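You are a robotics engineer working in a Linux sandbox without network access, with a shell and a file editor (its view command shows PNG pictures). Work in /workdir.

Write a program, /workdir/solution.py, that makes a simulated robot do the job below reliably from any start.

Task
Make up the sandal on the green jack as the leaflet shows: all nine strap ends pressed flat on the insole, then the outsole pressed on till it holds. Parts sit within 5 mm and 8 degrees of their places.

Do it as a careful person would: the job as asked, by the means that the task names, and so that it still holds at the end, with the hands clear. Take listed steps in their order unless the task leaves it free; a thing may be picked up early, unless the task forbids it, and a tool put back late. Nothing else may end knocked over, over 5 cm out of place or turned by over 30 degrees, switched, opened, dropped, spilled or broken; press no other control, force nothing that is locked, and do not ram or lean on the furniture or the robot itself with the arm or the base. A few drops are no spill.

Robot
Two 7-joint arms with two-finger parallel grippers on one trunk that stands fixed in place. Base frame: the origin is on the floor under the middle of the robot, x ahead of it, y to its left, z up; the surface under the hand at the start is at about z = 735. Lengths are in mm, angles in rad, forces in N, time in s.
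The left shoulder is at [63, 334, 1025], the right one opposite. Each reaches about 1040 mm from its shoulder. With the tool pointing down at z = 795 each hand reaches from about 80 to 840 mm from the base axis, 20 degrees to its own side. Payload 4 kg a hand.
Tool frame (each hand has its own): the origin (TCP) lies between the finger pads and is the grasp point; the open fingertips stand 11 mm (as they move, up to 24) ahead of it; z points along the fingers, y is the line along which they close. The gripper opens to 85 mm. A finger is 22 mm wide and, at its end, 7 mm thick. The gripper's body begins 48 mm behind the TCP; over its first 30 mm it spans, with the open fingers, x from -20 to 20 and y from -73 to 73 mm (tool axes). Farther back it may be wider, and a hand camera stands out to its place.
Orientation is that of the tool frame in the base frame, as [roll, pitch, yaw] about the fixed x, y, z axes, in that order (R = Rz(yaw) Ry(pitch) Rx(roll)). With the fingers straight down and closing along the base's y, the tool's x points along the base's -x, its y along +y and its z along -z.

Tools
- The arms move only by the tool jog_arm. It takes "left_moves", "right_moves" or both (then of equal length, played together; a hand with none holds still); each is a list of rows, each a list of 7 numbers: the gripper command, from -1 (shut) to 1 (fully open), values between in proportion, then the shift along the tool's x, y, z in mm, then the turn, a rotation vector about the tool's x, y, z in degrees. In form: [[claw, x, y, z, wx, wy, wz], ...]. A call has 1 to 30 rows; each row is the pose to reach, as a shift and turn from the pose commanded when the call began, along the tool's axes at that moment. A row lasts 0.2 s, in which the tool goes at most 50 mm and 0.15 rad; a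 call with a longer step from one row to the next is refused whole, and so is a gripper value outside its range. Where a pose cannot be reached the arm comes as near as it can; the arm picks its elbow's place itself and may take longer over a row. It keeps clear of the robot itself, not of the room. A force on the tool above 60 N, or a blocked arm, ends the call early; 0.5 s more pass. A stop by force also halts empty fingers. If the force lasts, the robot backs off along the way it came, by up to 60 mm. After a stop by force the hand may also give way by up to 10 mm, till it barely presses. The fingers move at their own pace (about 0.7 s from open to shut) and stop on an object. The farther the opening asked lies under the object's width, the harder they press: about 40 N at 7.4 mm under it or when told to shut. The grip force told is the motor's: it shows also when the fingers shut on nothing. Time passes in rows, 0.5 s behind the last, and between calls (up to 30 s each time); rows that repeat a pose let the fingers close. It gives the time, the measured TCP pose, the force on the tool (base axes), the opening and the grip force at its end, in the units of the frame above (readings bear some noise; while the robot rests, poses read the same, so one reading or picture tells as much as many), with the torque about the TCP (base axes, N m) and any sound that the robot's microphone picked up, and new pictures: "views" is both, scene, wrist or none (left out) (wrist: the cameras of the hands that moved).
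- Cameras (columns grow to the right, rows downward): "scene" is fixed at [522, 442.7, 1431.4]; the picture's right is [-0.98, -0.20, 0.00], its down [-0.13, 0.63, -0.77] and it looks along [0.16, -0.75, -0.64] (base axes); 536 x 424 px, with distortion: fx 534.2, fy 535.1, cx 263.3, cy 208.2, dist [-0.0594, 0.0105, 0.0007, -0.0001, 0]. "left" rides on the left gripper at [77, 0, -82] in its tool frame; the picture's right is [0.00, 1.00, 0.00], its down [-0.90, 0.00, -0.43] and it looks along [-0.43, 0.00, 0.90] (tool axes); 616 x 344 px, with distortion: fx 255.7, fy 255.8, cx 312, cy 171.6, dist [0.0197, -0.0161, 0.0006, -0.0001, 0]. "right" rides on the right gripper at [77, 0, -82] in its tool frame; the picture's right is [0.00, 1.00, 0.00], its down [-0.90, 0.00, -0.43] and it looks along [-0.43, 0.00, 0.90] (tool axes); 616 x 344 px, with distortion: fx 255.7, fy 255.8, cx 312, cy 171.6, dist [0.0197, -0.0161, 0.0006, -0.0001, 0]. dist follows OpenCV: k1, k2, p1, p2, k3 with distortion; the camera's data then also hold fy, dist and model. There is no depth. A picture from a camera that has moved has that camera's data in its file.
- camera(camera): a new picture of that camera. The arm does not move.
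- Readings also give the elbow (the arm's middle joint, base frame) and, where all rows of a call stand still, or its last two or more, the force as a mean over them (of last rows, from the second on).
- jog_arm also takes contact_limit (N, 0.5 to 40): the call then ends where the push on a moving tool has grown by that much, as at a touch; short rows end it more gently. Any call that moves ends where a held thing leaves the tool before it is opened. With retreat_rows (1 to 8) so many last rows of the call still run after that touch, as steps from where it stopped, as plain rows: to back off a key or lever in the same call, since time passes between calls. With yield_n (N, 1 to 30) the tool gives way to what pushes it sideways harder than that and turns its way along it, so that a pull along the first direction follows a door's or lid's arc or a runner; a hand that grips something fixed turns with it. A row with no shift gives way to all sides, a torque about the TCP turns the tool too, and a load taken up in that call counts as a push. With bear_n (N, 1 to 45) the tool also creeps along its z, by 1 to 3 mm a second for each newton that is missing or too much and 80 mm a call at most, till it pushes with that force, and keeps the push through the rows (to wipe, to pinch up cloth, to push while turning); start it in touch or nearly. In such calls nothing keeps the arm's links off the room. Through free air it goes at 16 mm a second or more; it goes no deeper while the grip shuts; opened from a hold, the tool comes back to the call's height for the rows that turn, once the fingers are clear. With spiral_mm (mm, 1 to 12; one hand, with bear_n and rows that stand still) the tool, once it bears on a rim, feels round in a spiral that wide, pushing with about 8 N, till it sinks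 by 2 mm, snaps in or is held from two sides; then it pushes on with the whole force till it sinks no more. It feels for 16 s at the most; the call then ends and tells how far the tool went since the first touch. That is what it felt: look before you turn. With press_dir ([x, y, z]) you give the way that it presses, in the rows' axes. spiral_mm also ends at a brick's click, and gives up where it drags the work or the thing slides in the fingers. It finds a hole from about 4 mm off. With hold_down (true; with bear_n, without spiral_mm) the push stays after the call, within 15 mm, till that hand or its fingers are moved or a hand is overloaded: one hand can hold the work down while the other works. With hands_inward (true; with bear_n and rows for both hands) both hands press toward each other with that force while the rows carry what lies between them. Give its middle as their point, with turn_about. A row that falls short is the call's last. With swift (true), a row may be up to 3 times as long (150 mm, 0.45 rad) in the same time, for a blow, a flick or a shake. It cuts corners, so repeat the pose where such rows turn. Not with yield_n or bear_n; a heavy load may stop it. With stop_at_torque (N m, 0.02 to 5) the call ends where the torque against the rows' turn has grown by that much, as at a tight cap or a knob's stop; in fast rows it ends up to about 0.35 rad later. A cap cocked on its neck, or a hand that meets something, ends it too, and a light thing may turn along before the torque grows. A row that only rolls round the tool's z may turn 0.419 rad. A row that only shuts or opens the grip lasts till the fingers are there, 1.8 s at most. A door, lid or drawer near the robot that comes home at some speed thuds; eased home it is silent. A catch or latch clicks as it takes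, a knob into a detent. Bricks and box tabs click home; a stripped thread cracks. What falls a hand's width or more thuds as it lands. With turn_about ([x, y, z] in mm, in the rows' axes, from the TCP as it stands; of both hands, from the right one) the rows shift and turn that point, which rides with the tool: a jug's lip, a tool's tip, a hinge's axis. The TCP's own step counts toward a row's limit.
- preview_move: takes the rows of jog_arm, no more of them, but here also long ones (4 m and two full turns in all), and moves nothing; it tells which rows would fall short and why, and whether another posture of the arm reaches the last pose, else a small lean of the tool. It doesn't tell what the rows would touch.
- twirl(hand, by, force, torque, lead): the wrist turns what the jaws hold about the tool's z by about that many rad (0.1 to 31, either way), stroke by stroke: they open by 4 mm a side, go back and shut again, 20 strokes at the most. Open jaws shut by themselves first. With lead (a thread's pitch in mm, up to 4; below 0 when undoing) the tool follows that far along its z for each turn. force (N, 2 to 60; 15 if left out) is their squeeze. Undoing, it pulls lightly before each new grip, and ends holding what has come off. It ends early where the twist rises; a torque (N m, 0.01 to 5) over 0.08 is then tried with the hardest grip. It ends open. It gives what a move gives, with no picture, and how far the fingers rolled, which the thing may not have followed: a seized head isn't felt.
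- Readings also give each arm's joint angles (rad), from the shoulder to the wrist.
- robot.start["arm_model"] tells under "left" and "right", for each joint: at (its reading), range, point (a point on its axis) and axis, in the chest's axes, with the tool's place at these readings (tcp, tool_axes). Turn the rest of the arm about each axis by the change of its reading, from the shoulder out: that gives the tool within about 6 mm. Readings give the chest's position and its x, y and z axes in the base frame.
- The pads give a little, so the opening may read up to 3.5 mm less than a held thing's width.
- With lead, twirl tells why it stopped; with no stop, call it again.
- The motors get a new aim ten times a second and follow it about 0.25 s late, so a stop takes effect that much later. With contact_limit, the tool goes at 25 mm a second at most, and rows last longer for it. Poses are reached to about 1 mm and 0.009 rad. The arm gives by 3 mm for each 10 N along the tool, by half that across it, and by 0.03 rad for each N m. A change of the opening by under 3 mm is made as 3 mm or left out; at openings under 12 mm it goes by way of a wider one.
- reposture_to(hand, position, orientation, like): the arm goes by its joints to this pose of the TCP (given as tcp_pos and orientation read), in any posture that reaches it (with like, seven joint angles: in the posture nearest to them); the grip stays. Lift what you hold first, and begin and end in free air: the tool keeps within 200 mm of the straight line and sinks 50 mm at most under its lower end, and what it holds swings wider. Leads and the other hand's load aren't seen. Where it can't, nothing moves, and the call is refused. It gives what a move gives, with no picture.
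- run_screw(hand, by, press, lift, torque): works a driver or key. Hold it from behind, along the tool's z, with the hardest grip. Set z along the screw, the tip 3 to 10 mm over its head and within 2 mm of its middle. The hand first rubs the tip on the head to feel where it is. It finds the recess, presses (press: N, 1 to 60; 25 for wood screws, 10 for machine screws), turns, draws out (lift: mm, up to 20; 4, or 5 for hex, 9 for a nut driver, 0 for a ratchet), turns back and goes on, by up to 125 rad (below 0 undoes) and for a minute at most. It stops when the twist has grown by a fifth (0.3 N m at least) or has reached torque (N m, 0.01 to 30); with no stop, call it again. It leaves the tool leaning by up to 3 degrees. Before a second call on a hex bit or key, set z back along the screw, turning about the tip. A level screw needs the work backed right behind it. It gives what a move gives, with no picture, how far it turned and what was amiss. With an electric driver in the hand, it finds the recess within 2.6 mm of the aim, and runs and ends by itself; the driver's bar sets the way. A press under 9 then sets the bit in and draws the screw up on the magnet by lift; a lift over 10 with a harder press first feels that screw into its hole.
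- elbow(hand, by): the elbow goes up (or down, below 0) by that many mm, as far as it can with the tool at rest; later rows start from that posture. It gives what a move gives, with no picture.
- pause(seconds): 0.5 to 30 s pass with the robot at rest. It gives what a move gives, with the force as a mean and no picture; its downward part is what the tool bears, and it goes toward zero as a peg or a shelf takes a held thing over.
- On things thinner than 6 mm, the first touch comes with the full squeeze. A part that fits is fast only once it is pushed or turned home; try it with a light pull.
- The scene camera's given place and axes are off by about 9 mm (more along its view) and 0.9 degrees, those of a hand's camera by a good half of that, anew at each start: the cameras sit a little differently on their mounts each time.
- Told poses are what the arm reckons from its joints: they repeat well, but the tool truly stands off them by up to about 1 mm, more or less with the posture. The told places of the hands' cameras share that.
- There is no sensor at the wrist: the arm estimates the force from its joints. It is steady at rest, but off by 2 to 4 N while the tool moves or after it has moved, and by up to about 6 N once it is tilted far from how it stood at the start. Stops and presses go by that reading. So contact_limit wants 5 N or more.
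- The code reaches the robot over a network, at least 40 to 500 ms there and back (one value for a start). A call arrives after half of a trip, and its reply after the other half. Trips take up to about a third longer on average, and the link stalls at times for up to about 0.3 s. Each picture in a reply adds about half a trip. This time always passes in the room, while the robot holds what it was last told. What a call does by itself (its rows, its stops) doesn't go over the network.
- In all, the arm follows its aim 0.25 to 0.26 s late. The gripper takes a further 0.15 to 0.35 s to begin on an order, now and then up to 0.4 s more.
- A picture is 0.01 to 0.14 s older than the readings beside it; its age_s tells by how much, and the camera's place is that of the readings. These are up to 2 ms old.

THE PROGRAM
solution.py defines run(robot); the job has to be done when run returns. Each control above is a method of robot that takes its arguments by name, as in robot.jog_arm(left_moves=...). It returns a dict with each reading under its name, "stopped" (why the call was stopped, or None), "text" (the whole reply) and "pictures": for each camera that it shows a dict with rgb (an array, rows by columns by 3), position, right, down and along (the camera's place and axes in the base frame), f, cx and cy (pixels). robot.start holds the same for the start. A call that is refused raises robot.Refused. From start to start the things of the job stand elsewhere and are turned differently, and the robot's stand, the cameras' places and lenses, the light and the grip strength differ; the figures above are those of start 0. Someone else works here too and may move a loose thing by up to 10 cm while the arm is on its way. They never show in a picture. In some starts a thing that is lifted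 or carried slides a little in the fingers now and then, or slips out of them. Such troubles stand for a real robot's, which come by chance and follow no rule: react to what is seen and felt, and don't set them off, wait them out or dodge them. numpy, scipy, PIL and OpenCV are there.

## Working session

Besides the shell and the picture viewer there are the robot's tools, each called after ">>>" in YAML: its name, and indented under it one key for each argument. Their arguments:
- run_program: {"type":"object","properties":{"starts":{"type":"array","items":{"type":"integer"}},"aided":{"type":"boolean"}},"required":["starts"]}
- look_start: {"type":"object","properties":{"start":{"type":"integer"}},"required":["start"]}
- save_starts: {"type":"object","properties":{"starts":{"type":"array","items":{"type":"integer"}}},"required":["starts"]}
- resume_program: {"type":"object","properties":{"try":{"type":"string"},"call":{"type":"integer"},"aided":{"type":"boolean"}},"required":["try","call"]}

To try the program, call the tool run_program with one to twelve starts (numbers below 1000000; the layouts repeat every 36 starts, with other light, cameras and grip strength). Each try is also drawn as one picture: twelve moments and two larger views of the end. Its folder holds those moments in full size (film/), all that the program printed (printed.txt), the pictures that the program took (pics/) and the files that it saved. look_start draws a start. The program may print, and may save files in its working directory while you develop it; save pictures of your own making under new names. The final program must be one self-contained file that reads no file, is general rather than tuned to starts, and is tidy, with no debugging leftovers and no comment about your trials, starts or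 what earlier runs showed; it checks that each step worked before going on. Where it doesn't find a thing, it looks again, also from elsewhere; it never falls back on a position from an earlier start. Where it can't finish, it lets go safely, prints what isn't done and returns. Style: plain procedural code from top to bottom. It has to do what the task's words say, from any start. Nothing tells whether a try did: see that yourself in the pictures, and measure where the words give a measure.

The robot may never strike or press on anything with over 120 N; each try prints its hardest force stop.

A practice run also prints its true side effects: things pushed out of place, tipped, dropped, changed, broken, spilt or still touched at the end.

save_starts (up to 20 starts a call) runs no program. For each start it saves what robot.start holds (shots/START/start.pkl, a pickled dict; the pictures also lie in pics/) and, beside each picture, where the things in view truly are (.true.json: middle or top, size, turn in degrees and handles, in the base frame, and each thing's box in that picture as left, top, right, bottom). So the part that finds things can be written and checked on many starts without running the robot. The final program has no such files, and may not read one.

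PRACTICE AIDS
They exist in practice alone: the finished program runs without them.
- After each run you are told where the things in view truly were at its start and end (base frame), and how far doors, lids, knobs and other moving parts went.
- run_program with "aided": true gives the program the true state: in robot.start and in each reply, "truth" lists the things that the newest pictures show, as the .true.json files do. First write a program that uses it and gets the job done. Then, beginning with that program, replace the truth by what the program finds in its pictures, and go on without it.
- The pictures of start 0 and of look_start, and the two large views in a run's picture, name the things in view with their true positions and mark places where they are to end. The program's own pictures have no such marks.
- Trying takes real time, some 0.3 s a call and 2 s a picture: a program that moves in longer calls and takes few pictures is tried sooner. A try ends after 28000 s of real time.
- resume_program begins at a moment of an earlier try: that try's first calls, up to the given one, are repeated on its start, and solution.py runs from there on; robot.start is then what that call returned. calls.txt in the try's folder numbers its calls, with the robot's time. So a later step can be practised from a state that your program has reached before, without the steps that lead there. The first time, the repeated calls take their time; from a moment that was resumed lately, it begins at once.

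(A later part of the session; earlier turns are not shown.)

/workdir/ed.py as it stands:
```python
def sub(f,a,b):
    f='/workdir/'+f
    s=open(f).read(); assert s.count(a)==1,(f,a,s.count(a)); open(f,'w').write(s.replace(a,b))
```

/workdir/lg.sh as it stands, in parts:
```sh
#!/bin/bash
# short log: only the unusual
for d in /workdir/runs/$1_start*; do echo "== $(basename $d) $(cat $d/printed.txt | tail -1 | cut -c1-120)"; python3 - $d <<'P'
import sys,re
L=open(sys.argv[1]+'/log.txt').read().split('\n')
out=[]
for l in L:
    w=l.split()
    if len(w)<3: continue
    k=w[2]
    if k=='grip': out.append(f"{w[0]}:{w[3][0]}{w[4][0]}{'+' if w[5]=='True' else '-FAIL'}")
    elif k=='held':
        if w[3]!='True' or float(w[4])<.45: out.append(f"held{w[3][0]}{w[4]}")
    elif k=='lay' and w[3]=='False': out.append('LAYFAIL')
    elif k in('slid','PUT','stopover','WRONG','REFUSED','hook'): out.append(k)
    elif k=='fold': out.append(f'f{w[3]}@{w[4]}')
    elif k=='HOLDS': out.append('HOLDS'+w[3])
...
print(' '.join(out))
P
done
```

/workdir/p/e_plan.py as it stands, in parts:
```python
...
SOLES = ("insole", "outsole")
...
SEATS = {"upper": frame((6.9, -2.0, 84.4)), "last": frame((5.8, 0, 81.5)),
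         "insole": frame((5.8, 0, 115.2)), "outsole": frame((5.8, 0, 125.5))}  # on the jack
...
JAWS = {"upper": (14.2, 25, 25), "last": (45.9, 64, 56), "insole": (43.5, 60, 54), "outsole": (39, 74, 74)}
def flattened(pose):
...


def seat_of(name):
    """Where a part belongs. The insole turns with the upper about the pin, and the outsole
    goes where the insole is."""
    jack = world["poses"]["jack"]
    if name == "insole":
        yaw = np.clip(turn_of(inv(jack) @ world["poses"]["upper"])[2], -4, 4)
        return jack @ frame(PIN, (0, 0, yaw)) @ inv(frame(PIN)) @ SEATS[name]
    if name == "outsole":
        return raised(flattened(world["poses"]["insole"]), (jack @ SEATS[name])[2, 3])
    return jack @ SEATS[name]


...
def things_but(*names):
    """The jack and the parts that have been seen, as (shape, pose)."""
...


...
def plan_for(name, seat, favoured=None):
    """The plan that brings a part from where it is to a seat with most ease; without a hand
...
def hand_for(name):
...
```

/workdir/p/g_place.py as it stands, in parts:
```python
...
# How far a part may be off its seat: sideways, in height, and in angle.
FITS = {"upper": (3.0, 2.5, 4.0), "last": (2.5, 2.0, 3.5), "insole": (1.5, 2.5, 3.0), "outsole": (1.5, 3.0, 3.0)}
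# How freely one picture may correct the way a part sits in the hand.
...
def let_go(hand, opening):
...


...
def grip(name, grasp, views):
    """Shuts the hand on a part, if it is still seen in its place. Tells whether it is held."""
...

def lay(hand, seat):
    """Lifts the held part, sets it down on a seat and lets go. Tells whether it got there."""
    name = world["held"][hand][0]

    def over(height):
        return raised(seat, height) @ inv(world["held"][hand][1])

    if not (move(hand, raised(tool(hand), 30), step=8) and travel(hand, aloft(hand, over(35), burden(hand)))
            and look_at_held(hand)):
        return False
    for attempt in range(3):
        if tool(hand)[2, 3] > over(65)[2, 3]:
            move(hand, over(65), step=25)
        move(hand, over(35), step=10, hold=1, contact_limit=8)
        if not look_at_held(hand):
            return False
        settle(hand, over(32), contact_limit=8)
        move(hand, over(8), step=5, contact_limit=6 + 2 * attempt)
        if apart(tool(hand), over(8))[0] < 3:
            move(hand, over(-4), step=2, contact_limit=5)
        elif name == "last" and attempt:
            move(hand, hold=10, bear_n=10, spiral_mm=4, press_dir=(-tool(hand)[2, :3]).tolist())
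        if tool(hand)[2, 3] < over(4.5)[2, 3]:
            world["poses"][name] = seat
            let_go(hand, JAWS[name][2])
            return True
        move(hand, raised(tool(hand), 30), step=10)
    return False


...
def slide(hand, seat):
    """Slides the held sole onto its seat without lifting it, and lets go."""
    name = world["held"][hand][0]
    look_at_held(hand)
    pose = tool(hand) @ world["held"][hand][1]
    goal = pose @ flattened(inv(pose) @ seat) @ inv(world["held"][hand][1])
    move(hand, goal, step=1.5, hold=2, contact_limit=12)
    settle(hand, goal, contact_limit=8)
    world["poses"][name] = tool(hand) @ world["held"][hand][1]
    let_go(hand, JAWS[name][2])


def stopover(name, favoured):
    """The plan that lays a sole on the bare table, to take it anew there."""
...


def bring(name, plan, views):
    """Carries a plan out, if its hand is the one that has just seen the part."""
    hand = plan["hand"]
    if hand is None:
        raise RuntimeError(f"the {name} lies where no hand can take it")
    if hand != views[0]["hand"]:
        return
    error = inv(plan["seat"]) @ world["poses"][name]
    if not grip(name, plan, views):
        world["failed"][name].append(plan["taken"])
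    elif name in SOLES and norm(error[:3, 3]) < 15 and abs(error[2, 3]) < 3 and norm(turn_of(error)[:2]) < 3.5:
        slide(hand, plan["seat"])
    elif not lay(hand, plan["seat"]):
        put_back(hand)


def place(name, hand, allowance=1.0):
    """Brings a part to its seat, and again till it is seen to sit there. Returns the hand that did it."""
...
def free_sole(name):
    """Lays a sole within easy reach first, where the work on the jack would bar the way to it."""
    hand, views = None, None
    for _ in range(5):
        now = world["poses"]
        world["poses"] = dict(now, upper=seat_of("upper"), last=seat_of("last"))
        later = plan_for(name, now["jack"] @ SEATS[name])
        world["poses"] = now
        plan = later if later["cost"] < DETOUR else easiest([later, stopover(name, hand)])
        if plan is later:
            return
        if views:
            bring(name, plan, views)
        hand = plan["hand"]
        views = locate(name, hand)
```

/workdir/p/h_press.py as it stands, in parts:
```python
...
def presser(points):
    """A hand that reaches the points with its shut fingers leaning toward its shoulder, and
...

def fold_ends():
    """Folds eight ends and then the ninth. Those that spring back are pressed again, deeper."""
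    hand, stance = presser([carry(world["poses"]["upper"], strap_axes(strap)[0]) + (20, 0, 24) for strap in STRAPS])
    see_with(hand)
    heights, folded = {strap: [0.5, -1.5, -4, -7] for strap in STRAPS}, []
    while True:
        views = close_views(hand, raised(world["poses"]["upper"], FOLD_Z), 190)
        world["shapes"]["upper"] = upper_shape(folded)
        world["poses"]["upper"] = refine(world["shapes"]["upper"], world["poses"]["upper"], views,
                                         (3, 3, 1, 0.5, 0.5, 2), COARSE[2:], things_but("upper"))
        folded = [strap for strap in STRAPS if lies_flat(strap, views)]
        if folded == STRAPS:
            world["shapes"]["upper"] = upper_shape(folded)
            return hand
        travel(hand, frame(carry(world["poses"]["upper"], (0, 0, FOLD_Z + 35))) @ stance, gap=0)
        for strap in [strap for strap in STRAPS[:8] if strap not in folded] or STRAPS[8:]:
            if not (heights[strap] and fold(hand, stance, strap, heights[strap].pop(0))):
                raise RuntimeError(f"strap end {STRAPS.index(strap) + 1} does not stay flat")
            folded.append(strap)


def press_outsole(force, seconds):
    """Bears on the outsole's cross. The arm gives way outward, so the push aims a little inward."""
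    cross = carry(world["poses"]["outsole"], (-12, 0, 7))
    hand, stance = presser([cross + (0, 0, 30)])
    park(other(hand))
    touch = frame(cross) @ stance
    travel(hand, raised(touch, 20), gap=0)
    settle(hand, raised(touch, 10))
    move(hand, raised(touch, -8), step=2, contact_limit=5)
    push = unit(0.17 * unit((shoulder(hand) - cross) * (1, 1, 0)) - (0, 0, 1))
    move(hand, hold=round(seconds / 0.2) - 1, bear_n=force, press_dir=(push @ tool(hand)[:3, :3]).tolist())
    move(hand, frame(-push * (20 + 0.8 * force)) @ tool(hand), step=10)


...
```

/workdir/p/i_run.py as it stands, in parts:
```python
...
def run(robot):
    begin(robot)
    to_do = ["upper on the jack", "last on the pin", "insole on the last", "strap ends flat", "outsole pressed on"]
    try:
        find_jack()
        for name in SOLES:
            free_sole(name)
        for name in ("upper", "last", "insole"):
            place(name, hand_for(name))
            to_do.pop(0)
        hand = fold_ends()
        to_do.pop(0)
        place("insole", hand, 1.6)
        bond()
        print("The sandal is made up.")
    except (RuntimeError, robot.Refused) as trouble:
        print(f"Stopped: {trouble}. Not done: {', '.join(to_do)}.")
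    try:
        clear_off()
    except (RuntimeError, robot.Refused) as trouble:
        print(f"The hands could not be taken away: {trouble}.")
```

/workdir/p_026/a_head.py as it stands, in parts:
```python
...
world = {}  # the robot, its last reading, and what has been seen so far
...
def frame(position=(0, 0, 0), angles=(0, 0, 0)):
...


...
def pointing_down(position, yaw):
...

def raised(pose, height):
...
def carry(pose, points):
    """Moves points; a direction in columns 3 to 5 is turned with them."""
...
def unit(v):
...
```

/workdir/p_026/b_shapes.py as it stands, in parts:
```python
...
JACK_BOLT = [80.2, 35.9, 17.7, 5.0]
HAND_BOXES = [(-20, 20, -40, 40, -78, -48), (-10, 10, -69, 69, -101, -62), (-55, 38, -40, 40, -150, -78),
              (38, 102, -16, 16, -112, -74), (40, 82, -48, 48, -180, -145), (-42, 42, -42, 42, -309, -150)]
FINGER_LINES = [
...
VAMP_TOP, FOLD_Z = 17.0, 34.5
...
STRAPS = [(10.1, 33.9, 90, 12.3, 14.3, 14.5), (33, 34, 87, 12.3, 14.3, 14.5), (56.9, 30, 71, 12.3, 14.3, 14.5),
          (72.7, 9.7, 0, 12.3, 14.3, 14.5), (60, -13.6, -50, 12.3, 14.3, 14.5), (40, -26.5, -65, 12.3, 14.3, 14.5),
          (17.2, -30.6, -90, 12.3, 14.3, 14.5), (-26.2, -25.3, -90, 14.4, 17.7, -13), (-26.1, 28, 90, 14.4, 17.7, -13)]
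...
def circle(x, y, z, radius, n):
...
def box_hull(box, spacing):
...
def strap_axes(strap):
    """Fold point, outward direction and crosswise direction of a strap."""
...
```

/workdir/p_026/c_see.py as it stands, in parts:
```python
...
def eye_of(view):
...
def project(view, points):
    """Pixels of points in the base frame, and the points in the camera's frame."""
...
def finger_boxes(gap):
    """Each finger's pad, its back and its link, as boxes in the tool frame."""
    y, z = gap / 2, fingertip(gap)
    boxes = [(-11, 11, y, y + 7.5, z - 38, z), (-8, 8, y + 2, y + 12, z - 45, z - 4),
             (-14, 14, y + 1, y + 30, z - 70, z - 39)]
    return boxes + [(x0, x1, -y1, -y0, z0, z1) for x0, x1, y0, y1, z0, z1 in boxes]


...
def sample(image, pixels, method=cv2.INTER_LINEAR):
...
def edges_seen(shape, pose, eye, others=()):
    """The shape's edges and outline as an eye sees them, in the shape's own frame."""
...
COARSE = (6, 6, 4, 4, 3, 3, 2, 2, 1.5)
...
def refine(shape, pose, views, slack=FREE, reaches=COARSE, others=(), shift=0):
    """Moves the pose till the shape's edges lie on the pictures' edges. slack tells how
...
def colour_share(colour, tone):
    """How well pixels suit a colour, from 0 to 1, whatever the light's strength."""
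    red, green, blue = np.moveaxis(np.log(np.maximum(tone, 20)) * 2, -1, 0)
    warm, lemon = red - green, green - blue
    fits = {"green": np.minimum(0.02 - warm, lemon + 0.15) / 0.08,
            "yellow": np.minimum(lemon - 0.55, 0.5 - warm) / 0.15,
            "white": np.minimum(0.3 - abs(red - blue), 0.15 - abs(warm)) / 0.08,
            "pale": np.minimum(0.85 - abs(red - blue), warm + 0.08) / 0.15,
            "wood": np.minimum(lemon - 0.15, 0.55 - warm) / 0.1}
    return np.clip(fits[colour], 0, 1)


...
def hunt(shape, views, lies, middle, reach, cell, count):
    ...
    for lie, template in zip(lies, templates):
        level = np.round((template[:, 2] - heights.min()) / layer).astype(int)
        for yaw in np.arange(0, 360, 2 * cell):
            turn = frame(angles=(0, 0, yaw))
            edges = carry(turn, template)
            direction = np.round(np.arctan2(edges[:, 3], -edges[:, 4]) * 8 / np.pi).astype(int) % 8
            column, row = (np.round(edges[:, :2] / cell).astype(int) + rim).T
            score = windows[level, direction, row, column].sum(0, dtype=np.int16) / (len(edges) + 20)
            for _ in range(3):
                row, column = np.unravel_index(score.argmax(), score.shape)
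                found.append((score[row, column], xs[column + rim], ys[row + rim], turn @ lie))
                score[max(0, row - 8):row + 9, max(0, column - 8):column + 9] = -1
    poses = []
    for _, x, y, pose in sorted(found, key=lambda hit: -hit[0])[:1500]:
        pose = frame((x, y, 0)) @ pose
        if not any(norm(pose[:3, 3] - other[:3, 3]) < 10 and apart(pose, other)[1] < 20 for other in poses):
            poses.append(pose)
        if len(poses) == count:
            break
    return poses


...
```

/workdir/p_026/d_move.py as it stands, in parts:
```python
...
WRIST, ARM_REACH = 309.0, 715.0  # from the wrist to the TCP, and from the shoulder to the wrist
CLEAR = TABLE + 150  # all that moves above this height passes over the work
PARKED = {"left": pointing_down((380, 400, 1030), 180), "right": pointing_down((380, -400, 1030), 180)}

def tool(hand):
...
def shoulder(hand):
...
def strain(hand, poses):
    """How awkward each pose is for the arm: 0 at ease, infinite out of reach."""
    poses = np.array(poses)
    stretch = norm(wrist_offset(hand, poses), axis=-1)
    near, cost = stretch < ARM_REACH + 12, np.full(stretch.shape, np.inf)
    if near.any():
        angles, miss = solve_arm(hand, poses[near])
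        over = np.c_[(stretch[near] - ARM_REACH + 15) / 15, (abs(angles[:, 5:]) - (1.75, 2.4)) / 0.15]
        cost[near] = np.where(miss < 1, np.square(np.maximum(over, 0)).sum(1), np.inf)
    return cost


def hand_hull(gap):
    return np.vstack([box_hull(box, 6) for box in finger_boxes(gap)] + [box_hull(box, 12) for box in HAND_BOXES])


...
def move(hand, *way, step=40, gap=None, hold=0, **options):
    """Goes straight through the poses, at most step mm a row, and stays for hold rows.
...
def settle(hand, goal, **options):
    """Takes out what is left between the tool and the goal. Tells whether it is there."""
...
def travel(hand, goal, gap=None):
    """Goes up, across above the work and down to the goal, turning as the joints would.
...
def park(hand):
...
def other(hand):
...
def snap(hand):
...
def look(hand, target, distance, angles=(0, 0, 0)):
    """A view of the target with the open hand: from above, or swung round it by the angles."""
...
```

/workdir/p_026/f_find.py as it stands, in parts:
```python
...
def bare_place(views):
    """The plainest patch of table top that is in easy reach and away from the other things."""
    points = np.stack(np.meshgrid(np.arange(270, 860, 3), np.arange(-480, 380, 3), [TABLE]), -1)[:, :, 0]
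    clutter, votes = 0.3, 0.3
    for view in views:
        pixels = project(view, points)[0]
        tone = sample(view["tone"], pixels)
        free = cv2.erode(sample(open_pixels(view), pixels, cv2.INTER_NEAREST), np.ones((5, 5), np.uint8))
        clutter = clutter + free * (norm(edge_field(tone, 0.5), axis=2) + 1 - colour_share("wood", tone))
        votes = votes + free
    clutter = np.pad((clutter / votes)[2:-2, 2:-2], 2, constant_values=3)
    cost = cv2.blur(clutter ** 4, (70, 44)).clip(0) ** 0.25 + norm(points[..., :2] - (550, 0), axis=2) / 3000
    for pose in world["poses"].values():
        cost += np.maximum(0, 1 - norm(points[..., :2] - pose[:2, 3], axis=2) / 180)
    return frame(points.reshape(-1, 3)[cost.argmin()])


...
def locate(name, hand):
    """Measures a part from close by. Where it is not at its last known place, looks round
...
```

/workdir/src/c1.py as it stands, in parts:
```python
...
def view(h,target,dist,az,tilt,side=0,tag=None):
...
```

```bash
cd /workdir && export OMP_NUM_THREADS=1 OPENBLAS_NUM_THREADS=1 && python - <<'E'
from ed import sub
sub('p/b_shapes.py','''HAND_BOXES = [(-20, 20, -40, 40, -78, -48), (-10, 10, -69, 69, -101, -62), (-55, 38, -40, 40, -150, -78),
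              (38, 102, -16, 16, -112, -74), (40, 82, -48, 48, -180, -145), (-42, 42, -42, 42, -309, -150)]''',
'''HAND_BOXES = [(-20, 20, -42, 42, -98, -48), (-12, 12, -70, 70, -90, -55), (-56, -20, -15, 15, -118, -79),
              (38, 102, -16, 16, -120, -76), (38, 86, -48, 48, -170, -140)]''')
sub('p/c_see.py','(-14, 14, y + 1, y + 30, z - 70, z - 39)','(-14, 14, y + 1, y + 32, z - 70, z - 39)')
sub('p/c_see.py','np.minimum(0.3 - abs(red - blue), 0.15 - abs(warm)) / 0.08','np.minimum(0.52 - abs(red - blue), 0.22 - abs(warm)) / 0.12')
sub('p/d_move.py','''    return np.vstack([box_hull(box, 6) for box in finger_boxes(gap)] + [box_hull(box, 12) for box in HAND_BOXES])''',
'''    wrist = [circle(0, 0, z, 39, 30)[:, :3] for z in range(-98, -300, -8)]
    return np.vstack([box_hull(box, 6) for box in finger_boxes(gap)] + [box_hull(box, 9) for box in HAND_BOXES] + wrist)''')
sub('p/d_move.py','''pointing_down((380, 400, 1030), 180), "right": pointing_down((380, -400, 1030), 180)}''','''pointing_down((340, 510, 1030), 180), "right": pointing_down((340, -510, 1030), 180)}''')
sub('p/d_move.py','''        over = np.c_[(stretch[near] - ARM_REACH + 15) / 15, (abs(angles[:, 5:]) - (1.75, 2.4)) / 0.15]''',
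'''        across = -np.sign(shoulder(hand)[1]) * poses[near][:, 1, 3]
        over = np.c_[(stretch[near] - ARM_REACH + 15) / 15, (abs(angles[:, 5:]) - (1.75, 2.4)) / 0.15, (across - 240) / 50]''')
sub('p/f_find.py','''np.arange(-480, 380, 3)''','''np.arange(-400, 400, 3)''')
sub('p/f_find.py','''norm(points[..., :2] - (550, 0), axis=2) / 3000''','''(norm(points[..., :2] - (550, 0), axis=2) / 900) ** 2''')
sub('p/e_plan.py','''    """Where a part belongs. The insole turns with the upper about the pin, and the outsole
    goes where the insole is."""''','''    """Where a part belongs. The insole turns with the upper about the pin. The outsole goes
    where the insole is, with the filler on its underside midway between the heel straps."""''')
sub('p/e_plan.py','''        return raised(flattened(world["poses"]["insole"]), (jack @ SEATS[name])[2, 3])''',
'''        seat = raised(flattened(world["poses"]["insole"]), (jack @ SEATS[name])[2, 3])
        straps = carry(inv(seat) @ world["poses"]["upper"], [strap_axes(strap)[0] for strap in STRAPS[7:]])
        return seat @ frame((0, np.clip(straps[:, 1].mean(), -2, 2), 0))''')
sub('p/g_place.py','''"outsole": (1.5, 3.0, 3.0)}''','''"outsole": (2.5, 3.0, 3.0)}''')
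sub('p/g_place.py','''def lay(hand, seat):''','''def rub(hand, pose):
    """Rubs the held outsole to and fro about a pose, so that its filler sinks between the straps' ends."""
    touch = raised(pose, tool(hand)[2, 3] - 1 - pose[2, 3])
    move(hand, *[frame(side * unit(pose[:3, 1] * (1, 1, 0))) @ touch for side in (2.5, -2.5, 0)], step=1, hold=1)


def lay(hand, seat):''')
sub('p/g_place.py','''            world["poses"][name] = seat
            let_go''','''            if name == "outsole":
                rub(hand, over(0))
            world["poses"][name] = seat
            let_go''')
sub('p/g_place.py','''    """Slides the held sole onto its seat without lifting it, and lets go."""''','''    """Slides the held part onto its seat without lifting it, and lets go."""''')
sub('p/g_place.py','''    elif name in SOLES and norm(error''','''    elif name == "insole" and norm(error''')
sub('p/g_place.py','''later = plan_for(name, now["jack"] @ SEATS[name])''','''later = plan_for(name, raised(now["jack"] @ SEATS[name], 20 * (name == "outsole")))''')
s=open('p/h_press.py').read()
s=s[:s.index('def press_outsole')]+'''def press_outsole():
    """Bears on the outsole's cross. The arm gives way outward, so the push aims a little inward."""
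    cross = carry(world["poses"]["outsole"], (-12, 0, 7))
    hand, stance = presser([cross + (0, 0, 30)])
    park(other(hand))
    touch = frame(cross) @ stance
    travel(hand, raised(touch, 20), gap=0)
    settle(hand, raised(touch, 10))
    move(hand, raised(touch, -8), step=2, contact_limit=5)
    push = unit(0.17 * unit((shoulder(hand) - cross) * (1, 1, 0)) - (0, 0, 1))
    move(hand, hold=29, bear_n=45, press_dir=(push @ tool(hand)[:3, :3]).tolist())
    move(hand, frame(-55 * push) @ tool(hand), step=10)


def upper_rose(before, after):
    """Whether the upper has moved up between two views from one place."""
    pose = world["poses"]["upper"]
    edges = edges_seen(world["shapes"]["upper"], pose, eye_of(before)[:3, 3], things_but("upper"))[:, :3]
    points = np.vstack([carry(raised(pose, z), edges[edges[:, 2] < VAMP_TOP]) for z in range(-3, 4)])
    old, new = [view["tone"] - cv2.GaussianBlur(view["tone"], (0, 0), 3) for view in (before, after)]
    old = sample(old, project(before, points)[0])
    stayed, rose = [abs(sample(new, project(after, points + (0, 0, rise))[0]) - old).sum() for rise in (0, 5)]
    return stayed > 0.55 * rose


def outsole_holds(views):
    """Lifts the outsole a little, while the other hand's camera sees whether the upper comes along."""
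    plan = plan_for("outsole", world["poses"]["outsole"], views[0]["hand"])
    hand = plan["hand"]
    if hand is None or not (grip("outsole", plan, views) or grip("outsole", plan, locate("outsole", hand))):
        raise RuntimeError("the outsole could not be gripped to try whether it holds")
    rest, watcher = tool(hand), other(hand)
    before = look(watcher, world["poses"]["upper"][:3, 3], 300, (55 if watcher == "right" else -55, 0, 0))
    move(hand, raised(rest, 7), step=2, hold=3)
    holds = upper_rose(before, snap(watcher))
    move(hand, raised(rest, -1), step=2, hold=1, contact_limit=8)
    if not holds:
        rub(hand, rest)
    let_go(hand, JAWS["outsole"][2])
    park(watcher)
    return holds


def bond():
    """Lays the outsole on and presses it. Tells whether it holds; if not, it is taken off again."""
    hand = hand_for("outsole")
    follow_upper(locate("insole", hand))
    hand = place("outsole", hand)
    for _ in range(2):
        press_outsole()
        if outsole_holds(locate("outsole", hand)):
            return True
    plan = stopover("outsole", hand)
    bring("outsole", plan, locate("outsole", plan["hand"] or hand))
    return False


'''
s=s.replace('''        world["poses"]["upper"] = refine(world["shapes"]["upper"], world["poses"]["upper"], views,
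                                         (3, 3, 1, 0.5, 0.5, 2), COARSE[2:], things_but("upper"))
''','''        follow_upper(views)
''')
s=s.replace('''def fold_ends():''','''def follow_upper(views):
    """Measures the upper anew: it has a little play on the last."""
    level = raised(flattened(world["poses"]["upper"]), seat_of("upper")[2, 3])
    world["poses"]["upper"] = refine(world["shapes"]["upper"], level, views, (3, 3, 1, 0.5, 0.5, 2), COARSE[2:],
                                     things_but("upper"))


def fold_ends():''')
open('p/h_press.py','w').write(s)
sub('p/i_run.py','''        hand = fold_ends()
        to_do.pop(0)
        place("insole", hand, 1.6)
        bond()
        print("The sandal is made up.")
''','''        for _ in range(3):
            hand = fold_ends()
            to_do = to_do[-1:]
            place("insole", hand, 1.6)
            if bond():
                print("The sandal is made up.")
                break
        else:
            raise RuntimeError("the outsole does not hold")
''')
E
./mk.sh hook.py; python plantest.py 0 3 4 16 23 32 33 34 | sed 's/array//; s/  */ /g'
```

```text
1481 solution.py
grasps 0.6918339729309082
0 insole [ 759. -328. -123.] right ('roll 0 pitch 10 yaw -0 flip 0 cost 1.3', ([0., 0.]), 'risk 0.0 t 0.7')
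0 outsole [ 824. -131. 102.] right ('roll 6 pitch -30 yaw -18 flip 0 cost 10.2', ([2., 0.]), 'risk 0.5 t 0.3')
3 insole [ 741. -267. -51.] right ('roll 0 pitch 0 yaw -0 flip 0 cost 0.8', ([0., 0.]), 'risk 0.0 t 1.0')
3 outsole [785. -11. 94.] right ('roll 3 pitch -40 yaw -18 flip 0 cost 7.7', ([0., 0.]), 'risk 2.5 t 0.6')
4 insole [ 753. -289. -68.] right ('roll 0 pitch 0 yaw -0 flip 0 cost 0.8', ([0., 0.]), 'risk 0.0 t 0.9')
4 outsole [821. -36. 105.] None 
16 insole [ 770. -109. -71.] right ('roll -6 pitch 10 yaw -0 flip 0 cost 7.3', ([0.4, 0. ]), 'risk 0.4 t 1.7')
16 outsole [774. 69. -80.] left ('roll -3 pitch -20 yaw 6 flip 0 cost 3.1', ([0., 0.]), 'risk 1.7 t 0.7')
23 insole [ 816. -235. -88.] right ('roll -6 pitch 20 yaw -6 flip 0 cost 9.7', ([0.7, 0. ]), 'risk 0.0 t 0.7')
23 outsole [749. 11. -81.] left ('roll -0 pitch -30 yaw -0 flip 0 cost 0.6', ([0., 0.]), 'risk 0.0 t 0.4')
32 insole [921. -35. -67.] None 
32 outsole [804. 253. -58.] left ('roll -0 pitch -20 yaw -0 flip 0 cost 0.2', ([0., 0.]), 'risk 0.0 t 0.3')
33 insole [799. -98. -80.] left ('roll -0 pitch -50 yaw -0 flip 0 cost 4.0', ([0., 0.]), 'risk 0.0 t 0.7')
33 outsole [766. 92. 91.] right ('roll -0 pitch -40 yaw -12 flip 0 cost 2.6', ([0., 0.]), 'risk 0.0 t 0.4')
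34 insole [ 804. -341. -95.] right ('roll -6 pitch 10 yaw -0 flip 0 cost 6.7', ([0.3, 0. ]), 'risk 0.0 t 0.7')
34 outsole [ 830. -133. -85.] left ('roll -0 pitch -50 yaw 18 flip 0 cost 5.5', ([0.3, 0. ]), 'risk 0.0 t 0.3')
```

>>> run_program:
  starts: [32,4,12,10,13,14]
  aided: true

```text
start 32: the program ran to its end; ended at 419 s after 184 calls; force stops 0; side effects: none; picture: runs/030_start32/film.png
truly, at the start (base frame, mm): moulded upper middle [646.0, 91.0, 769.0], turned -2.0 degrees; drilled last middle [760.0, -78.0, 786.0], turned 7.0 degrees; cemented insole middle [921.0, -35.0, 749.0], turned -67.0 degrees; filled outsole middle [804.0, 253.0, 742.0], turned -58.0 degrees; ninth strap end middle [621.0, 126.0, 811.0], turned to 125.0 degrees (shut 0.0, open 125.0); first strap end middle [658.0, 129.0, 810.0], turned to 125.0 degrees (shut 0.0, open 125.0); polishing cloth middle [488.0, 412.0, 755.0], its own corners [[409.0, 502.0, 738.0], [478.0, 426.0, 736.0], [621.0, 367.0, 736.0], [428.0, 423.0, 748.0]], 20% lying open; second strap end middle [681.0, 129.0, 810.0], turned to 125.0 degrees (shut 0.0, open 125.0); eighth strap end middle [619.0, 61.0, 811.0], turned to 125.0 degrees (shut 0.0, open 125.0); third strap end middle [705.0, 123.0, 810.0], turned to 125.0 degrees (shut 0.0, open 125.0); seventh strap end middle [662.0, 56.0, 810.0], turned to 125.0 degrees (shut 0.0, open 125.0); toe rest middle [663.0, 156.0, 753.0], turned -4.0 degrees; fourth strap end middle [724.0, 99.0, 810.0], turned to 125.0 degrees (shut 0.0, open 125.0); sixth strap end middle [687.0, 60.0, 810.0], turned to 125.0 degrees (shut 0.0, open 125.0)
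truly, at the end (base frame, mm): moulded upper middle [753.0, 58.0, 819.0], turned 31.0 degrees; drilled last middle [750.0, 59.0, 817.0], turned 30.0 degrees; cemented insole middle [516.0, -79.0, 737.0], turned 0.0 degrees; filled outsole middle [804.0, 253.0, 742.0], turned -58.0 degrees; polishing cloth middle [488.0, 412.0, 755.0], its own corners [[409.0, 502.0, 738.0], [478.0, 426.0, 736.0], [621.0, 367.0, 736.0], [428.0, 423.0, 748.0]], 20% lying open; wax stick middle [501.0, 654.0, 764.0], turned -59.0 degrees; cream jar middle [465.0, 714.0, 755.0], turned 121.0 degrees; shoe brush middle [414.0, 800.0, 752.0], turned -59.0 degrees
truly, parts that move: ninth strap end turns from 0 (shut) to 125 (open) degrees: 125 at the start, 125 to 125 on the way, 125 at the end; first strap end turns from 0 (shut) to 125 (open) degrees: 125 at the start, 125 to 125 on the way, 125 at the end; second strap end turns from 0 (shut) to 125 (open) degrees: 125 at the start, 125 to 125 on the way, 125 at the end; eighth strap end turns from 0 (shut) to 125 (open) degrees: 125 at the start, 125 to 125 on the way, 125 at the end; third strap end turns from 0 (shut) to 125 (open) degrees: 125 at the start, 125 to 125 on the way, 125 at the end; seventh strap end turns from 0 (shut) to 125 (open) degrees: 125 at the start, 125 to 125 on the way, 125 at the end; fourth strap end turns from 0 (shut) to 125 (open) degrees: 125 at the start, 125 to 125 on the way, 125 at the end; sixth strap end turns from 0 (shut) to 125 (open) degrees: 125 at the start, 125 to 125 on the way, 125 at the end
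Stopped: the insole lies where no hand can take it. Not done: insole on the last, strap ends flat, outsole pressed on.

start 4: the program ran to its end; ended at 570 s after 316 calls; force stops 0; side effects: none; picture: runs/030_start4/film.png
truly, at the start (base frame, mm): moulded upper middle [540.0, -59.0, 770.0], turned 27.0 degrees; drilled last middle [577.0, -268.0, 786.0], turned 33.0 degrees; cemented insole middle [753.0, -289.0, 749.0], turned -68.0 degrees; filled outsole middle [821.0, -36.0, 742.0], turned 105.0 degrees; ninth strap end middle [534.0, -45.0, 827.0], turned to 125.0 degrees (shut 0.0, open 125.0); peg block middle [558.0, -281.0, 753.0], turned 33.0 degrees; left footbed middle [642.0, -423.0, 750.0], turned 1.0 degrees; first strap end middle [560.0, -26.0, 811.0], turned to 125.0 degrees (shut 0.0, open 125.0); rib rest middle [641.0, -423.0, 741.0], turned 1.0 degrees; second strap end middle [579.0, -17.0, 800.0], turned to 125.0 degrees (shut 0.0, open 125.0); third strap end middle [599.0, -10.0, 787.0], turned to 125.0 degrees (shut 0.0, open 125.0); left tread sole middle [644.0, -523.0, 742.0], turned 1.0 degrees; eighth strap end middle [551.0, -103.0, 806.0], turned to 125.0 degrees (shut 0.0, open 125.0); toe rest middle [560.0, 3.0, 753.0], turned 0.0 degrees; fourth strap end middle [621.0, -25.0, 770.0], turned to 125.0 degrees (shut 0.0, open 125.0); seventh strap end middle [586.0, -89.0, 783.0], turned to 124.7 degrees (shut 0.0, open 125.0)
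truly, at the end (base frame, mm): moulded upper middle [671.0, -124.0, 819.0], turned 2.0 degrees; drilled last middle [670.0, -122.0, 816.0], turned 2.0 degrees; cemented insole middle [670.0, -124.0, 850.0], turned 2.0 degrees; filled outsole middle [670.0, -124.0, 860.0], turned 2.0 degrees; left tread sole middle [644.0, -523.0, 742.0], turned 1.0 degrees; peg block middle [558.0, -281.0, 753.0], turned 33.0 degrees; left footbed middle [642.0, -423.0, 750.0], turned 1.0 degrees
truly, parts that move: ninth strap end turns from 0 (shut) to 125 (open) degrees: 125 at the start, -0.3 to 125.1 on the way, 0.2 at the end; first strap end turns from 0 (shut) to 125 (open) degrees: 125 at the start, 0 to 125 on the way, 0.2 at the end; second strap end turns from 0 (shut) to 125 (open) degrees: 125 at the start, -0.3 to 125 on the way, 0.2 at the end; third strap end turns from 0 (shut) to 125 (open) degrees: 125 at the start, -0 to 125 on the way, 0.2 at the end; eighth strap end turns from 0 (shut) to 125 (open) degrees: 125 at the start, -0 to 125 on the way, 0.2 at the end; fourth strap end turns from 0 (shut) to 125 (open) degrees: 125 at the start, -0.4 to 125 on the way, 0.2 at the end; seventh strap end turns from 0 (shut) to 125 (open) degrees: 124.7 at the start, -0.2 to 124.7 on the way, 0.2 at the end; sixth strap end turns from 0 (shut) to 125 (open) degrees: 125 at the start, 0 to 125 on the way, 0.2 at the end
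The sandal is made up.

start 12: the program ran to its end; ended at 503 s after 292 calls; force stops 0; side effects: none; picture: runs/030_start12/film.png
truly, at the start (base frame, mm): moulded upper middle [460.0, 81.0, 770.0], turned 75.0 degrees; drilled last middle [598.0, -244.0, 786.0], turned -15.0 degrees; cemented insole middle [768.0, -270.0, 749.0], turned -64.0 degrees; filled outsole middle [742.0, -22.0, 742.0], turned -68.0 degrees; ninth strap end middle [434.0, 95.0, 822.0], turned to 125.0 degrees (shut 0.0, open 125.0); eighth strap end middle [495.0, 74.0, 816.0], turned to 125.0 degrees (shut 0.0, open 125.0); first strap end middle [436.0, 124.0, 799.0], turned to 125.0 degrees (shut 0.0, open 125.0); second strap end middle [441.0, 141.0, 785.0], turned to 125.0 degrees (shut 0.0, open 125.0); seventh strap end middle [507.0, 106.0, 788.0], turned to 125.0 degrees (shut 0.0, open 125.0); third strap end middle [450.0, 159.0, 770.0], turned to 125.0 degrees (shut 0.0, open 125.0); sixth strap end middle [508.0, 126.0, 774.0], turned to 125.0 degrees (shut 0.0, open 125.0); fifth strap end middle [499.0, 147.0, 762.0], turned to 125.0 degrees (shut 0.0, open 125.0); fourth strap end middle [477.0, 166.0, 756.0], turned to 125.0 degrees (shut 0.0, open 125.0); toe rest middle [466.0, 0.0, 753.0], turned -19.0 degrees; polishing cloth middle [555.0, 319.0, 755.0], its own corners [[527.0, 436.0, 738.0], [552.0, 336.0, 736.0], [651.0, 217.0, 736.0], [507.0, 357.0, 748.0]], 20% lying open; peg block middle [576.0, -239.0, 753.0], turned -15.0 degrees
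truly, at the end (base frame, mm): moulded upper middle [624.0, -118.0, 819.0], turned 3.0 degrees; drilled last middle [622.0, -116.0, 816.0], turned 4.0 degrees; cemented insole middle [622.0, -118.0, 850.0], turned 4.0 degrees; filled outsole middle [622.0, -118.0, 860.0], turned 3.0 degrees; polishing cloth middle [555.0, 319.0, 755.0], its own corners [[527.0, 436.0, 738.0], [552.0, 336.0, 736.0], [651.0, 217.0, 736.0], [507.0, 357.0, 748.0]], 20% lying open; left tread sole middle [608.0, -518.0, 742.0], turned 3.0 degrees; left footbed middle [603.0, -418.0, 750.0], turned 3.0 degrees; rib rest middle [602.0, -418.0, 741.0], turned 3.0 degrees; wax stick middle [679.0, 527.0, 764.0], turned -87.0 degrees
truly, parts that move: ninth strap end turns from 0 (shut) to 125 (open) degrees: 125 at the start, -0 to 125 on the way, 0.2 at the end; eighth strap end turns from 0 (shut) to 125 (open) degrees: 125 at the start, -0.3 to 125 on the way, 0.2 at the end; first strap end turns from 0 (shut) to 125 (open) degrees: 125 at the start, -0.3 to 125 on the way, 0.2 at the end; second strap end turns from 0 (shut) to 125 (open) degrees: 125 at the start, -0.5 to 125 on the way, 0.2 at the end; seventh strap end turns from 0 (shut) to 125 (open) degrees: 125 at the start, -0.1 to 125 on the way, 0.2 at the end; third strap end turns from 0 (shut) to 125 (open) degrees: 125 at the start, -0.5 to 125 on the way, 0.2 at the end; sixth strap end turns from 0 (shut) to 125 (open) degrees: 125 at the start, -0.7 to 125 on the way, 0.2 at the end; fifth strap end turns from 0 (shut) to 125 (open) degrees: 125 at the start, -0.5 to 125 on the way, 0.2 at the end
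The sandal is made up.

start 10: the program ran to its end; ended at 547 s after 292 calls; force stops 0; side effects: none; picture: runs/030_start10/film.png
truly, at the start (base frame, mm): moulded upper middle [437.0, -59.0, 769.0], turned -136.0 degrees; drilled last middle [599.0, -289.0, 786.0], turned 29.0 degrees; cemented insole middle [790.0, -203.0, 749.0], turned -94.0 degrees; filled outsole middle [696.0, -8.0, 742.0], turned 101.0 degrees; eighth strap end middle [412.0, -19.0, 803.0], turned to 125.0 degrees (shut 0.0, open 125.0); ninth strap end middle [443.0, -70.0, 827.0], turned to 125.0 degrees (shut 0.0, open 125.0); seventh strap end middle [385.0, -42.0, 778.0], turned to 125.0 degrees (shut 0.0, open 125.0); first strap end middle [423.0, -96.0, 809.0], turned to 125.0 degrees (shut 0.0, open 125.0); left footbed middle [614.0, -459.0, 750.0], turned 4.0 degrees; rib rest middle [613.0, -459.0, 741.0], turned 4.0 degrees; second strap end middle [409.0, -110.0, 797.0], turned to 125.0 degrees (shut 0.0, open 125.0); sixth strap end middle [372.0, -60.0, 767.0], turned to 125.0 degrees (shut 0.0, open 125.0); peg block middle [580.0, -300.0, 753.0], turned 29.0 degrees; polishing cloth middle [554.0, 278.0, 755.0], its own corners [[524.0, 394.0, 738.0], [551.0, 295.0, 736.0], [652.0, 177.0, 736.0], [505.0, 314.0, 748.0]], 20% lying open; fifth strap end middle [365.0, -83.0, 761.0], turned to 125.0 degrees (shut 0.0, open 125.0); toe rest middle [550.0, -37.0, 753.0], turned 4.0 degrees
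truly, at the end (base frame, mm): moulded upper middle [630.0, -158.0, 819.0], turned 4.0 degrees; drilled last middle [628.0, -156.0, 816.0], turned 4.0 degrees; cemented insole middle [627.0, -158.0, 850.0], turned 4.0 degrees; filled outsole middle [627.0, -158.0, 860.0], turned 2.0 degrees; left footbed middle [614.0, -459.0, 750.0], turned 4.0 degrees; left tread sole middle [621.0, -559.0, 742.0], turned 4.0 degrees; polishing cloth middle [554.0, 278.0, 755.0], its own corners [[524.0, 394.0, 738.0], [551.0, 295.0, 736.0], [652.0, 177.0, 736.0], [505.0, 314.0, 748.0]], 20% lying open; peg block middle [580.0, -301.0, 753.0], turned 29.0 degrees
truly, parts that move: eighth strap end turns from 0 (shut) to 125 (open) degrees: 125 at the start, -1 to 125 on the way, 0.2 at the end; ninth strap end turns from 0 (shut) to 125 (open) degrees: 125 at the start, -0.5 to 125.1 on the way, 0.2 at the end; seventh strap end turns from 0 (shut) to 125 (open) degrees: 125 at the start, -0.6 to 125 on the way, 0.2 at the end; first strap end turns from 0 (shut) to 125 (open) degrees: 125 at the start, -1 to 125 on the way, 0.2 at the end; second strap end turns from 0 (shut) to 125 (open) degrees: 125 at the start, -0.6 to 125 on the way, 0.2 at the end; sixth strap end turns from 0 (shut) to 125 (open) degrees: 125 at the start, -0.6 to 125 on the way, 0.2 at the end; fifth strap end turns from 0 (shut) to 125 (open) degrees: 125 at the start, -0.5 to 125 on the way, 0.2 at the end; third strap end turns from 0 (shut) to 125 (open) degrees: 125 at the start, -0.2 to 125 on the way, 0.2 at the end
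The sandal is made up.

start 13: the program ran to its end; ended at 540 s after 321 calls; force stops 0; side effects: none; picture: runs/030_start13/film.png
truly, at the start (base frame, mm): moulded upper middle [543.0, -110.0, 781.0], turned -51.0 degrees; drilled last middle [495.0, -293.0, 786.0], turned -1.0 degrees; cemented insole middle [685.0, -417.0, 749.0], turned -63.0 degrees; filled outsole middle [765.0, -127.0, 742.0], turned -70.0 degrees; left footbed middle [558.0, -540.0, 750.0], turned -9.0 degrees; peg block middle [472.0, -293.0, 753.0], turned -1.0 degrees; rib rest middle [558.0, -540.0, 741.0], turned -9.0 degrees; fifth strap end middle [569.0, -170.0, 822.0], turned to 125.0 degrees (shut 0.0, open 125.0); sixth strap end middle [546.0, -162.0, 822.0], turned to 125.0 degrees (shut 0.0, open 125.0); eighth strap end middle [503.0, -109.0, 823.0], turned to 125.0 degrees (shut 0.0, open 125.0); seventh strap end middle [527.0, -146.0, 822.0], turned to 125.0 degrees (shut 0.0, open 125.0); fourth strap end middle [599.0, -165.0, 822.0], turned to 125.0 degrees (shut 0.0, open 125.0); ninth strap end middle [553.0, -69.0, 823.0], turned to 125.0 degrees (shut 0.0, open 125.0); left toe strap middle [687.0, -556.0, 759.0], turned -9.0 degrees; left tread sole middle [542.0, -639.0, 742.0], turned -9.0 degrees; first strap end middle [580.0, -95.0, 822.0], turned to 125.0 degrees (shut 0.0, open 125.0)
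truly, at the end (base frame, mm): moulded upper middle [642.0, -252.0, 819.0], turned -9.0 degrees; drilled last middle [641.0, -249.0, 816.0], turned -9.0 degrees; cemented insole middle [641.0, -251.0, 850.0], turned -10.0 degrees; filled outsole middle [641.0, -251.0, 860.0], turned -10.0 degrees; left footbed middle [558.0, -540.0, 750.0], turned -9.0 degrees; rib rest middle [558.0, -540.0, 741.0], turned -9.0 degrees; left tread sole middle [542.0, -639.0, 742.0], turned -9.0 degrees; peg block middle [472.0, -293.0, 753.0], turned -1.0 degrees; ninth strap end middle [619.0, -229.0, 854.0], turned to 0.2 degrees (shut 0.0, open 125.0); left toe strap middle [687.0, -556.0, 759.0], turned -9.0 degrees
truly, parts that move: fifth strap end turns from 0 (shut) to 125 (open) degrees: 125 at the start, -0.5 to 125 on the way, 0.2 at the end; sixth strap end turns from 0 (shut) to 125 (open) degrees: 125 at the start, -0.5 to 125 on the way, 0.2 at the end; eighth strap end turns from 0 (shut) to 125 (open) degrees: 125 at the start, -0.1 to 125 on the way, 0.2 at the end; seventh strap end turns from 0 (shut) to 125 (open) degrees: 125 at the start, -0.6 to 125 on the way, 0.2 at the end; fourth strap end turns from 0 (shut) to 125 (open) degrees: 125 at the start, -0.4 to 125 on the way, 0.2 at the end; ninth strap end turns from 0 (shut) to 125 (open) degrees: 125 at the start, -0 to 125 on the way, 0.2 at the end; first strap end turns from 0 (shut) to 125 (open) degrees: 125 at the start, -0.2 to 125 on the way, 0.2 at the end; third strap end turns from 0 (shut) to 125 (open) degrees: 125 at the start, -0.3 to 125 on the way, 0.2 at the end
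The sandal is made up.

start 14: the program ran to its end; ended at 471 s after 208 calls; force stops 0; side effects: none; picture: runs/030_start14/film.png
truly, at the start (base frame, mm): moulded upper middle [602.0, 31.0, 769.0], turned -58.0 degrees; drilled last middle [609.0, -250.0, 786.0], turned 25.0 degrees; cemented insole middle [778.0, -308.0, 749.0], turned -86.0 degrees; filled outsole middle [770.0, -2.0, 742.0], turned -92.0 degrees; eighth strap end middle [562.0, 38.0, 811.0], turned to 125.0 degrees (shut 0.0, open 125.0); seventh strap end middle [581.0, -2.0, 810.0], turned to 125.0 degrees (shut 0.0, open 125.0); ninth strap end middle [617.0, 71.0, 811.0], turned to 125.0 degrees (shut 0.0, open 125.0); sixth strap end middle [598.0, -20.0, 810.0], turned to 125.0 degrees (shut 0.0, open 125.0); first strap end middle [640.0, 43.0, 810.0], turned to 125.0 degrees (shut 0.0, open 125.0); peg block middle [589.0, -260.0, 753.0], turned 25.0 degrees; fifth strap end middle [620.0, -31.0, 810.0], turned to 125.0 degrees (shut 0.0, open 125.0); second strap end middle [652.0, 23.0, 810.0], turned to 125.0 degrees (shut 0.0, open 125.0); third strap end middle [661.0, 0.0, 810.0], turned to 125.0 degrees (shut 0.0, open 125.0); fourth strap end middle [650.0, -29.0, 810.0], turned to 125.0 degrees (shut 0.0, open 125.0); left footbed middle [624.0, -454.0, 750.0], turned 3.0 degrees; toe rest middle [612.0, -50.0, 753.0], turned -2.0 degrees
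truly, at the end (base frame, mm): moulded upper middle [602.0, 31.0, 769.0], turned -58.0 degrees; drilled last middle [609.0, -250.0, 786.0], turned 25.0 degrees; cemented insole middle [778.0, -308.0, 749.0], turned -86.0 degrees; filled outsole middle [770.0, -2.0, 742.0], turned -92.0 degrees; small punch middle [360.0, 803.0, 765.0], turned -87.0 degrees; small punch middle [404.0, 805.0, 765.0], turned -87.0 degrees; medium punch middle [448.0, 808.0, 765.0], turned -87.0 degrees; left footbed middle [624.0, -454.0, 750.0], turned 3.0 degrees; rib rest middle [624.0, -453.0, 741.0], turned 3.0 degrees; left tread sole middle [630.0, -553.0, 742.0], turned 3.0 degrees; polishing cloth middle [569.0, 283.0, 755.0], its own corners [[540.0, 400.0, 738.0], [567.0, 301.0, 736.0], [667.0, 182.0, 736.0], [521.0, 320.0, 748.0]], 20% lying open; punch rack middle [380.0, 824.0, 746.0], turned -87.0 degrees; wax stick middle [691.0, 492.0, 764.0], turned -87.0 degrees; cream jar middle [687.0, 562.0, 755.0], turned 93.0 degrees
truly, parts that move: eighth strap end turns from 0 (shut) to 125 (open) degrees: 125 at the start, 125 to 125 on the way, 125 at the end; seventh strap end turns from 0 (shut) to 125 (open) degrees: 125 at the start, 125 to 125 on the way, 125 at the end; ninth strap end turns from 0 (shut) to 125 (open) degrees: 125 at the start, 125 to 125 on the way, 125 at the end; sixth strap end turns from 0 (shut) to 125 (open) degrees: 125 at the start, 125 to 125 on the way, 125 at the end; first strap end turns from 0 (shut) to 125 (open) degrees: 125 at the start, 125 to 125 on the way, 125 at the end; fifth strap end turns from 0 (shut) to 125 (open) degrees: 125 at the start, 125 to 125 on the way, 125 at the end; second strap end turns from 0 (shut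) to 125 (open) degrees: 125 at the start, 125 to 125 on the way, 125 at the end; third strap end turns from 0 (shut) to 125 (open) degrees: 125 at the start, 125 to 125 on the way, 125 at the end
Stopped: the upper was not found. Not done: upper on the jack, last on the pin, insole on the last, strap ends flat, outsole pressed on.
```

```bash
cd /workdir && ./lg.sh 030
```

```text
== 030_start10 The sandal is made up.
59:ur+ 92:lr+ 125:ir+ 229:or-FAIL 236:low-o 247:or+ 283:or+ HOLDSTrue 292 547s END u[ 7. -0.6 84.7 0.2] l[ 5.1 1.5 81.7 0.2] i[ 4. -0.4 115.7 0.2] o[ 4. -0.4 125.7 -1.8] 
== 030_start12 The sandal is made up.
61:ul+ 92:lr+ 126:ir+ 239:STOP(the held thing left the ) 240:ol+ 283:ol+ HOLDSTrue 292 503s END u[ 7. -2.3 84.7 0.1] l[ 5.1 -0.2 81.7 1.1] i[ 5. -2.2 115.7 1.1] o[ 5. -2.2 125.7 0.1] 
== 030_start13 The sandal is made up.
58:ur+ 91:lr+ 121:ir+ 218:ir+ slid 246:STOP(the held thing left the ) 247:ol+ 273:ol+ 312:ol+ HOLDSTrue 321 540s END u[ 7.6 -2. 85.1 -0.1] l[ 6.1 0.9 81.7 0.4] i[ 6.4 -1.1 115.7 -0.6] o[ 6.4 -1.1 125.7 -0.6] 
== 030_start14 Stopped: the upper was not found. Not done: upper on the jack, last on the pin, insole on the last, strap ends flat, out
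53:low-u 53:low-u 85:low-u 85:low-u 117:low-u 117:low-u 150:low-u 150:low-u 182:low-u 182:low-u 208 471s END 
== 030_start32 Stopped: the insole lies where no hand can take it. Not done: insole on the last, strap ends flat, outsole pressed on.
stopover stopover 62:il+ 94:ul+ 129:lr+ stopover 162:ir+ stopover 184 418s END u[ 5.5 -0.3 84.7 0.1] l[ 3.4 2.1 82.7 -0.9] 
== 030_start4 The sandal is made up.
stopover stopover 62:ol+ 96:ul+ 129:lr+ 160:ir+ 269:or+ 307:or+ HOLDSTrue 316 570s END u[ 6.7 -1. 84.7 0.7] l[ 5.8 1. 81.7 0.7] i[ 5.7 -1. 115.7 0.7] o[ 5.7 -1. 125.7 0.7] 
```

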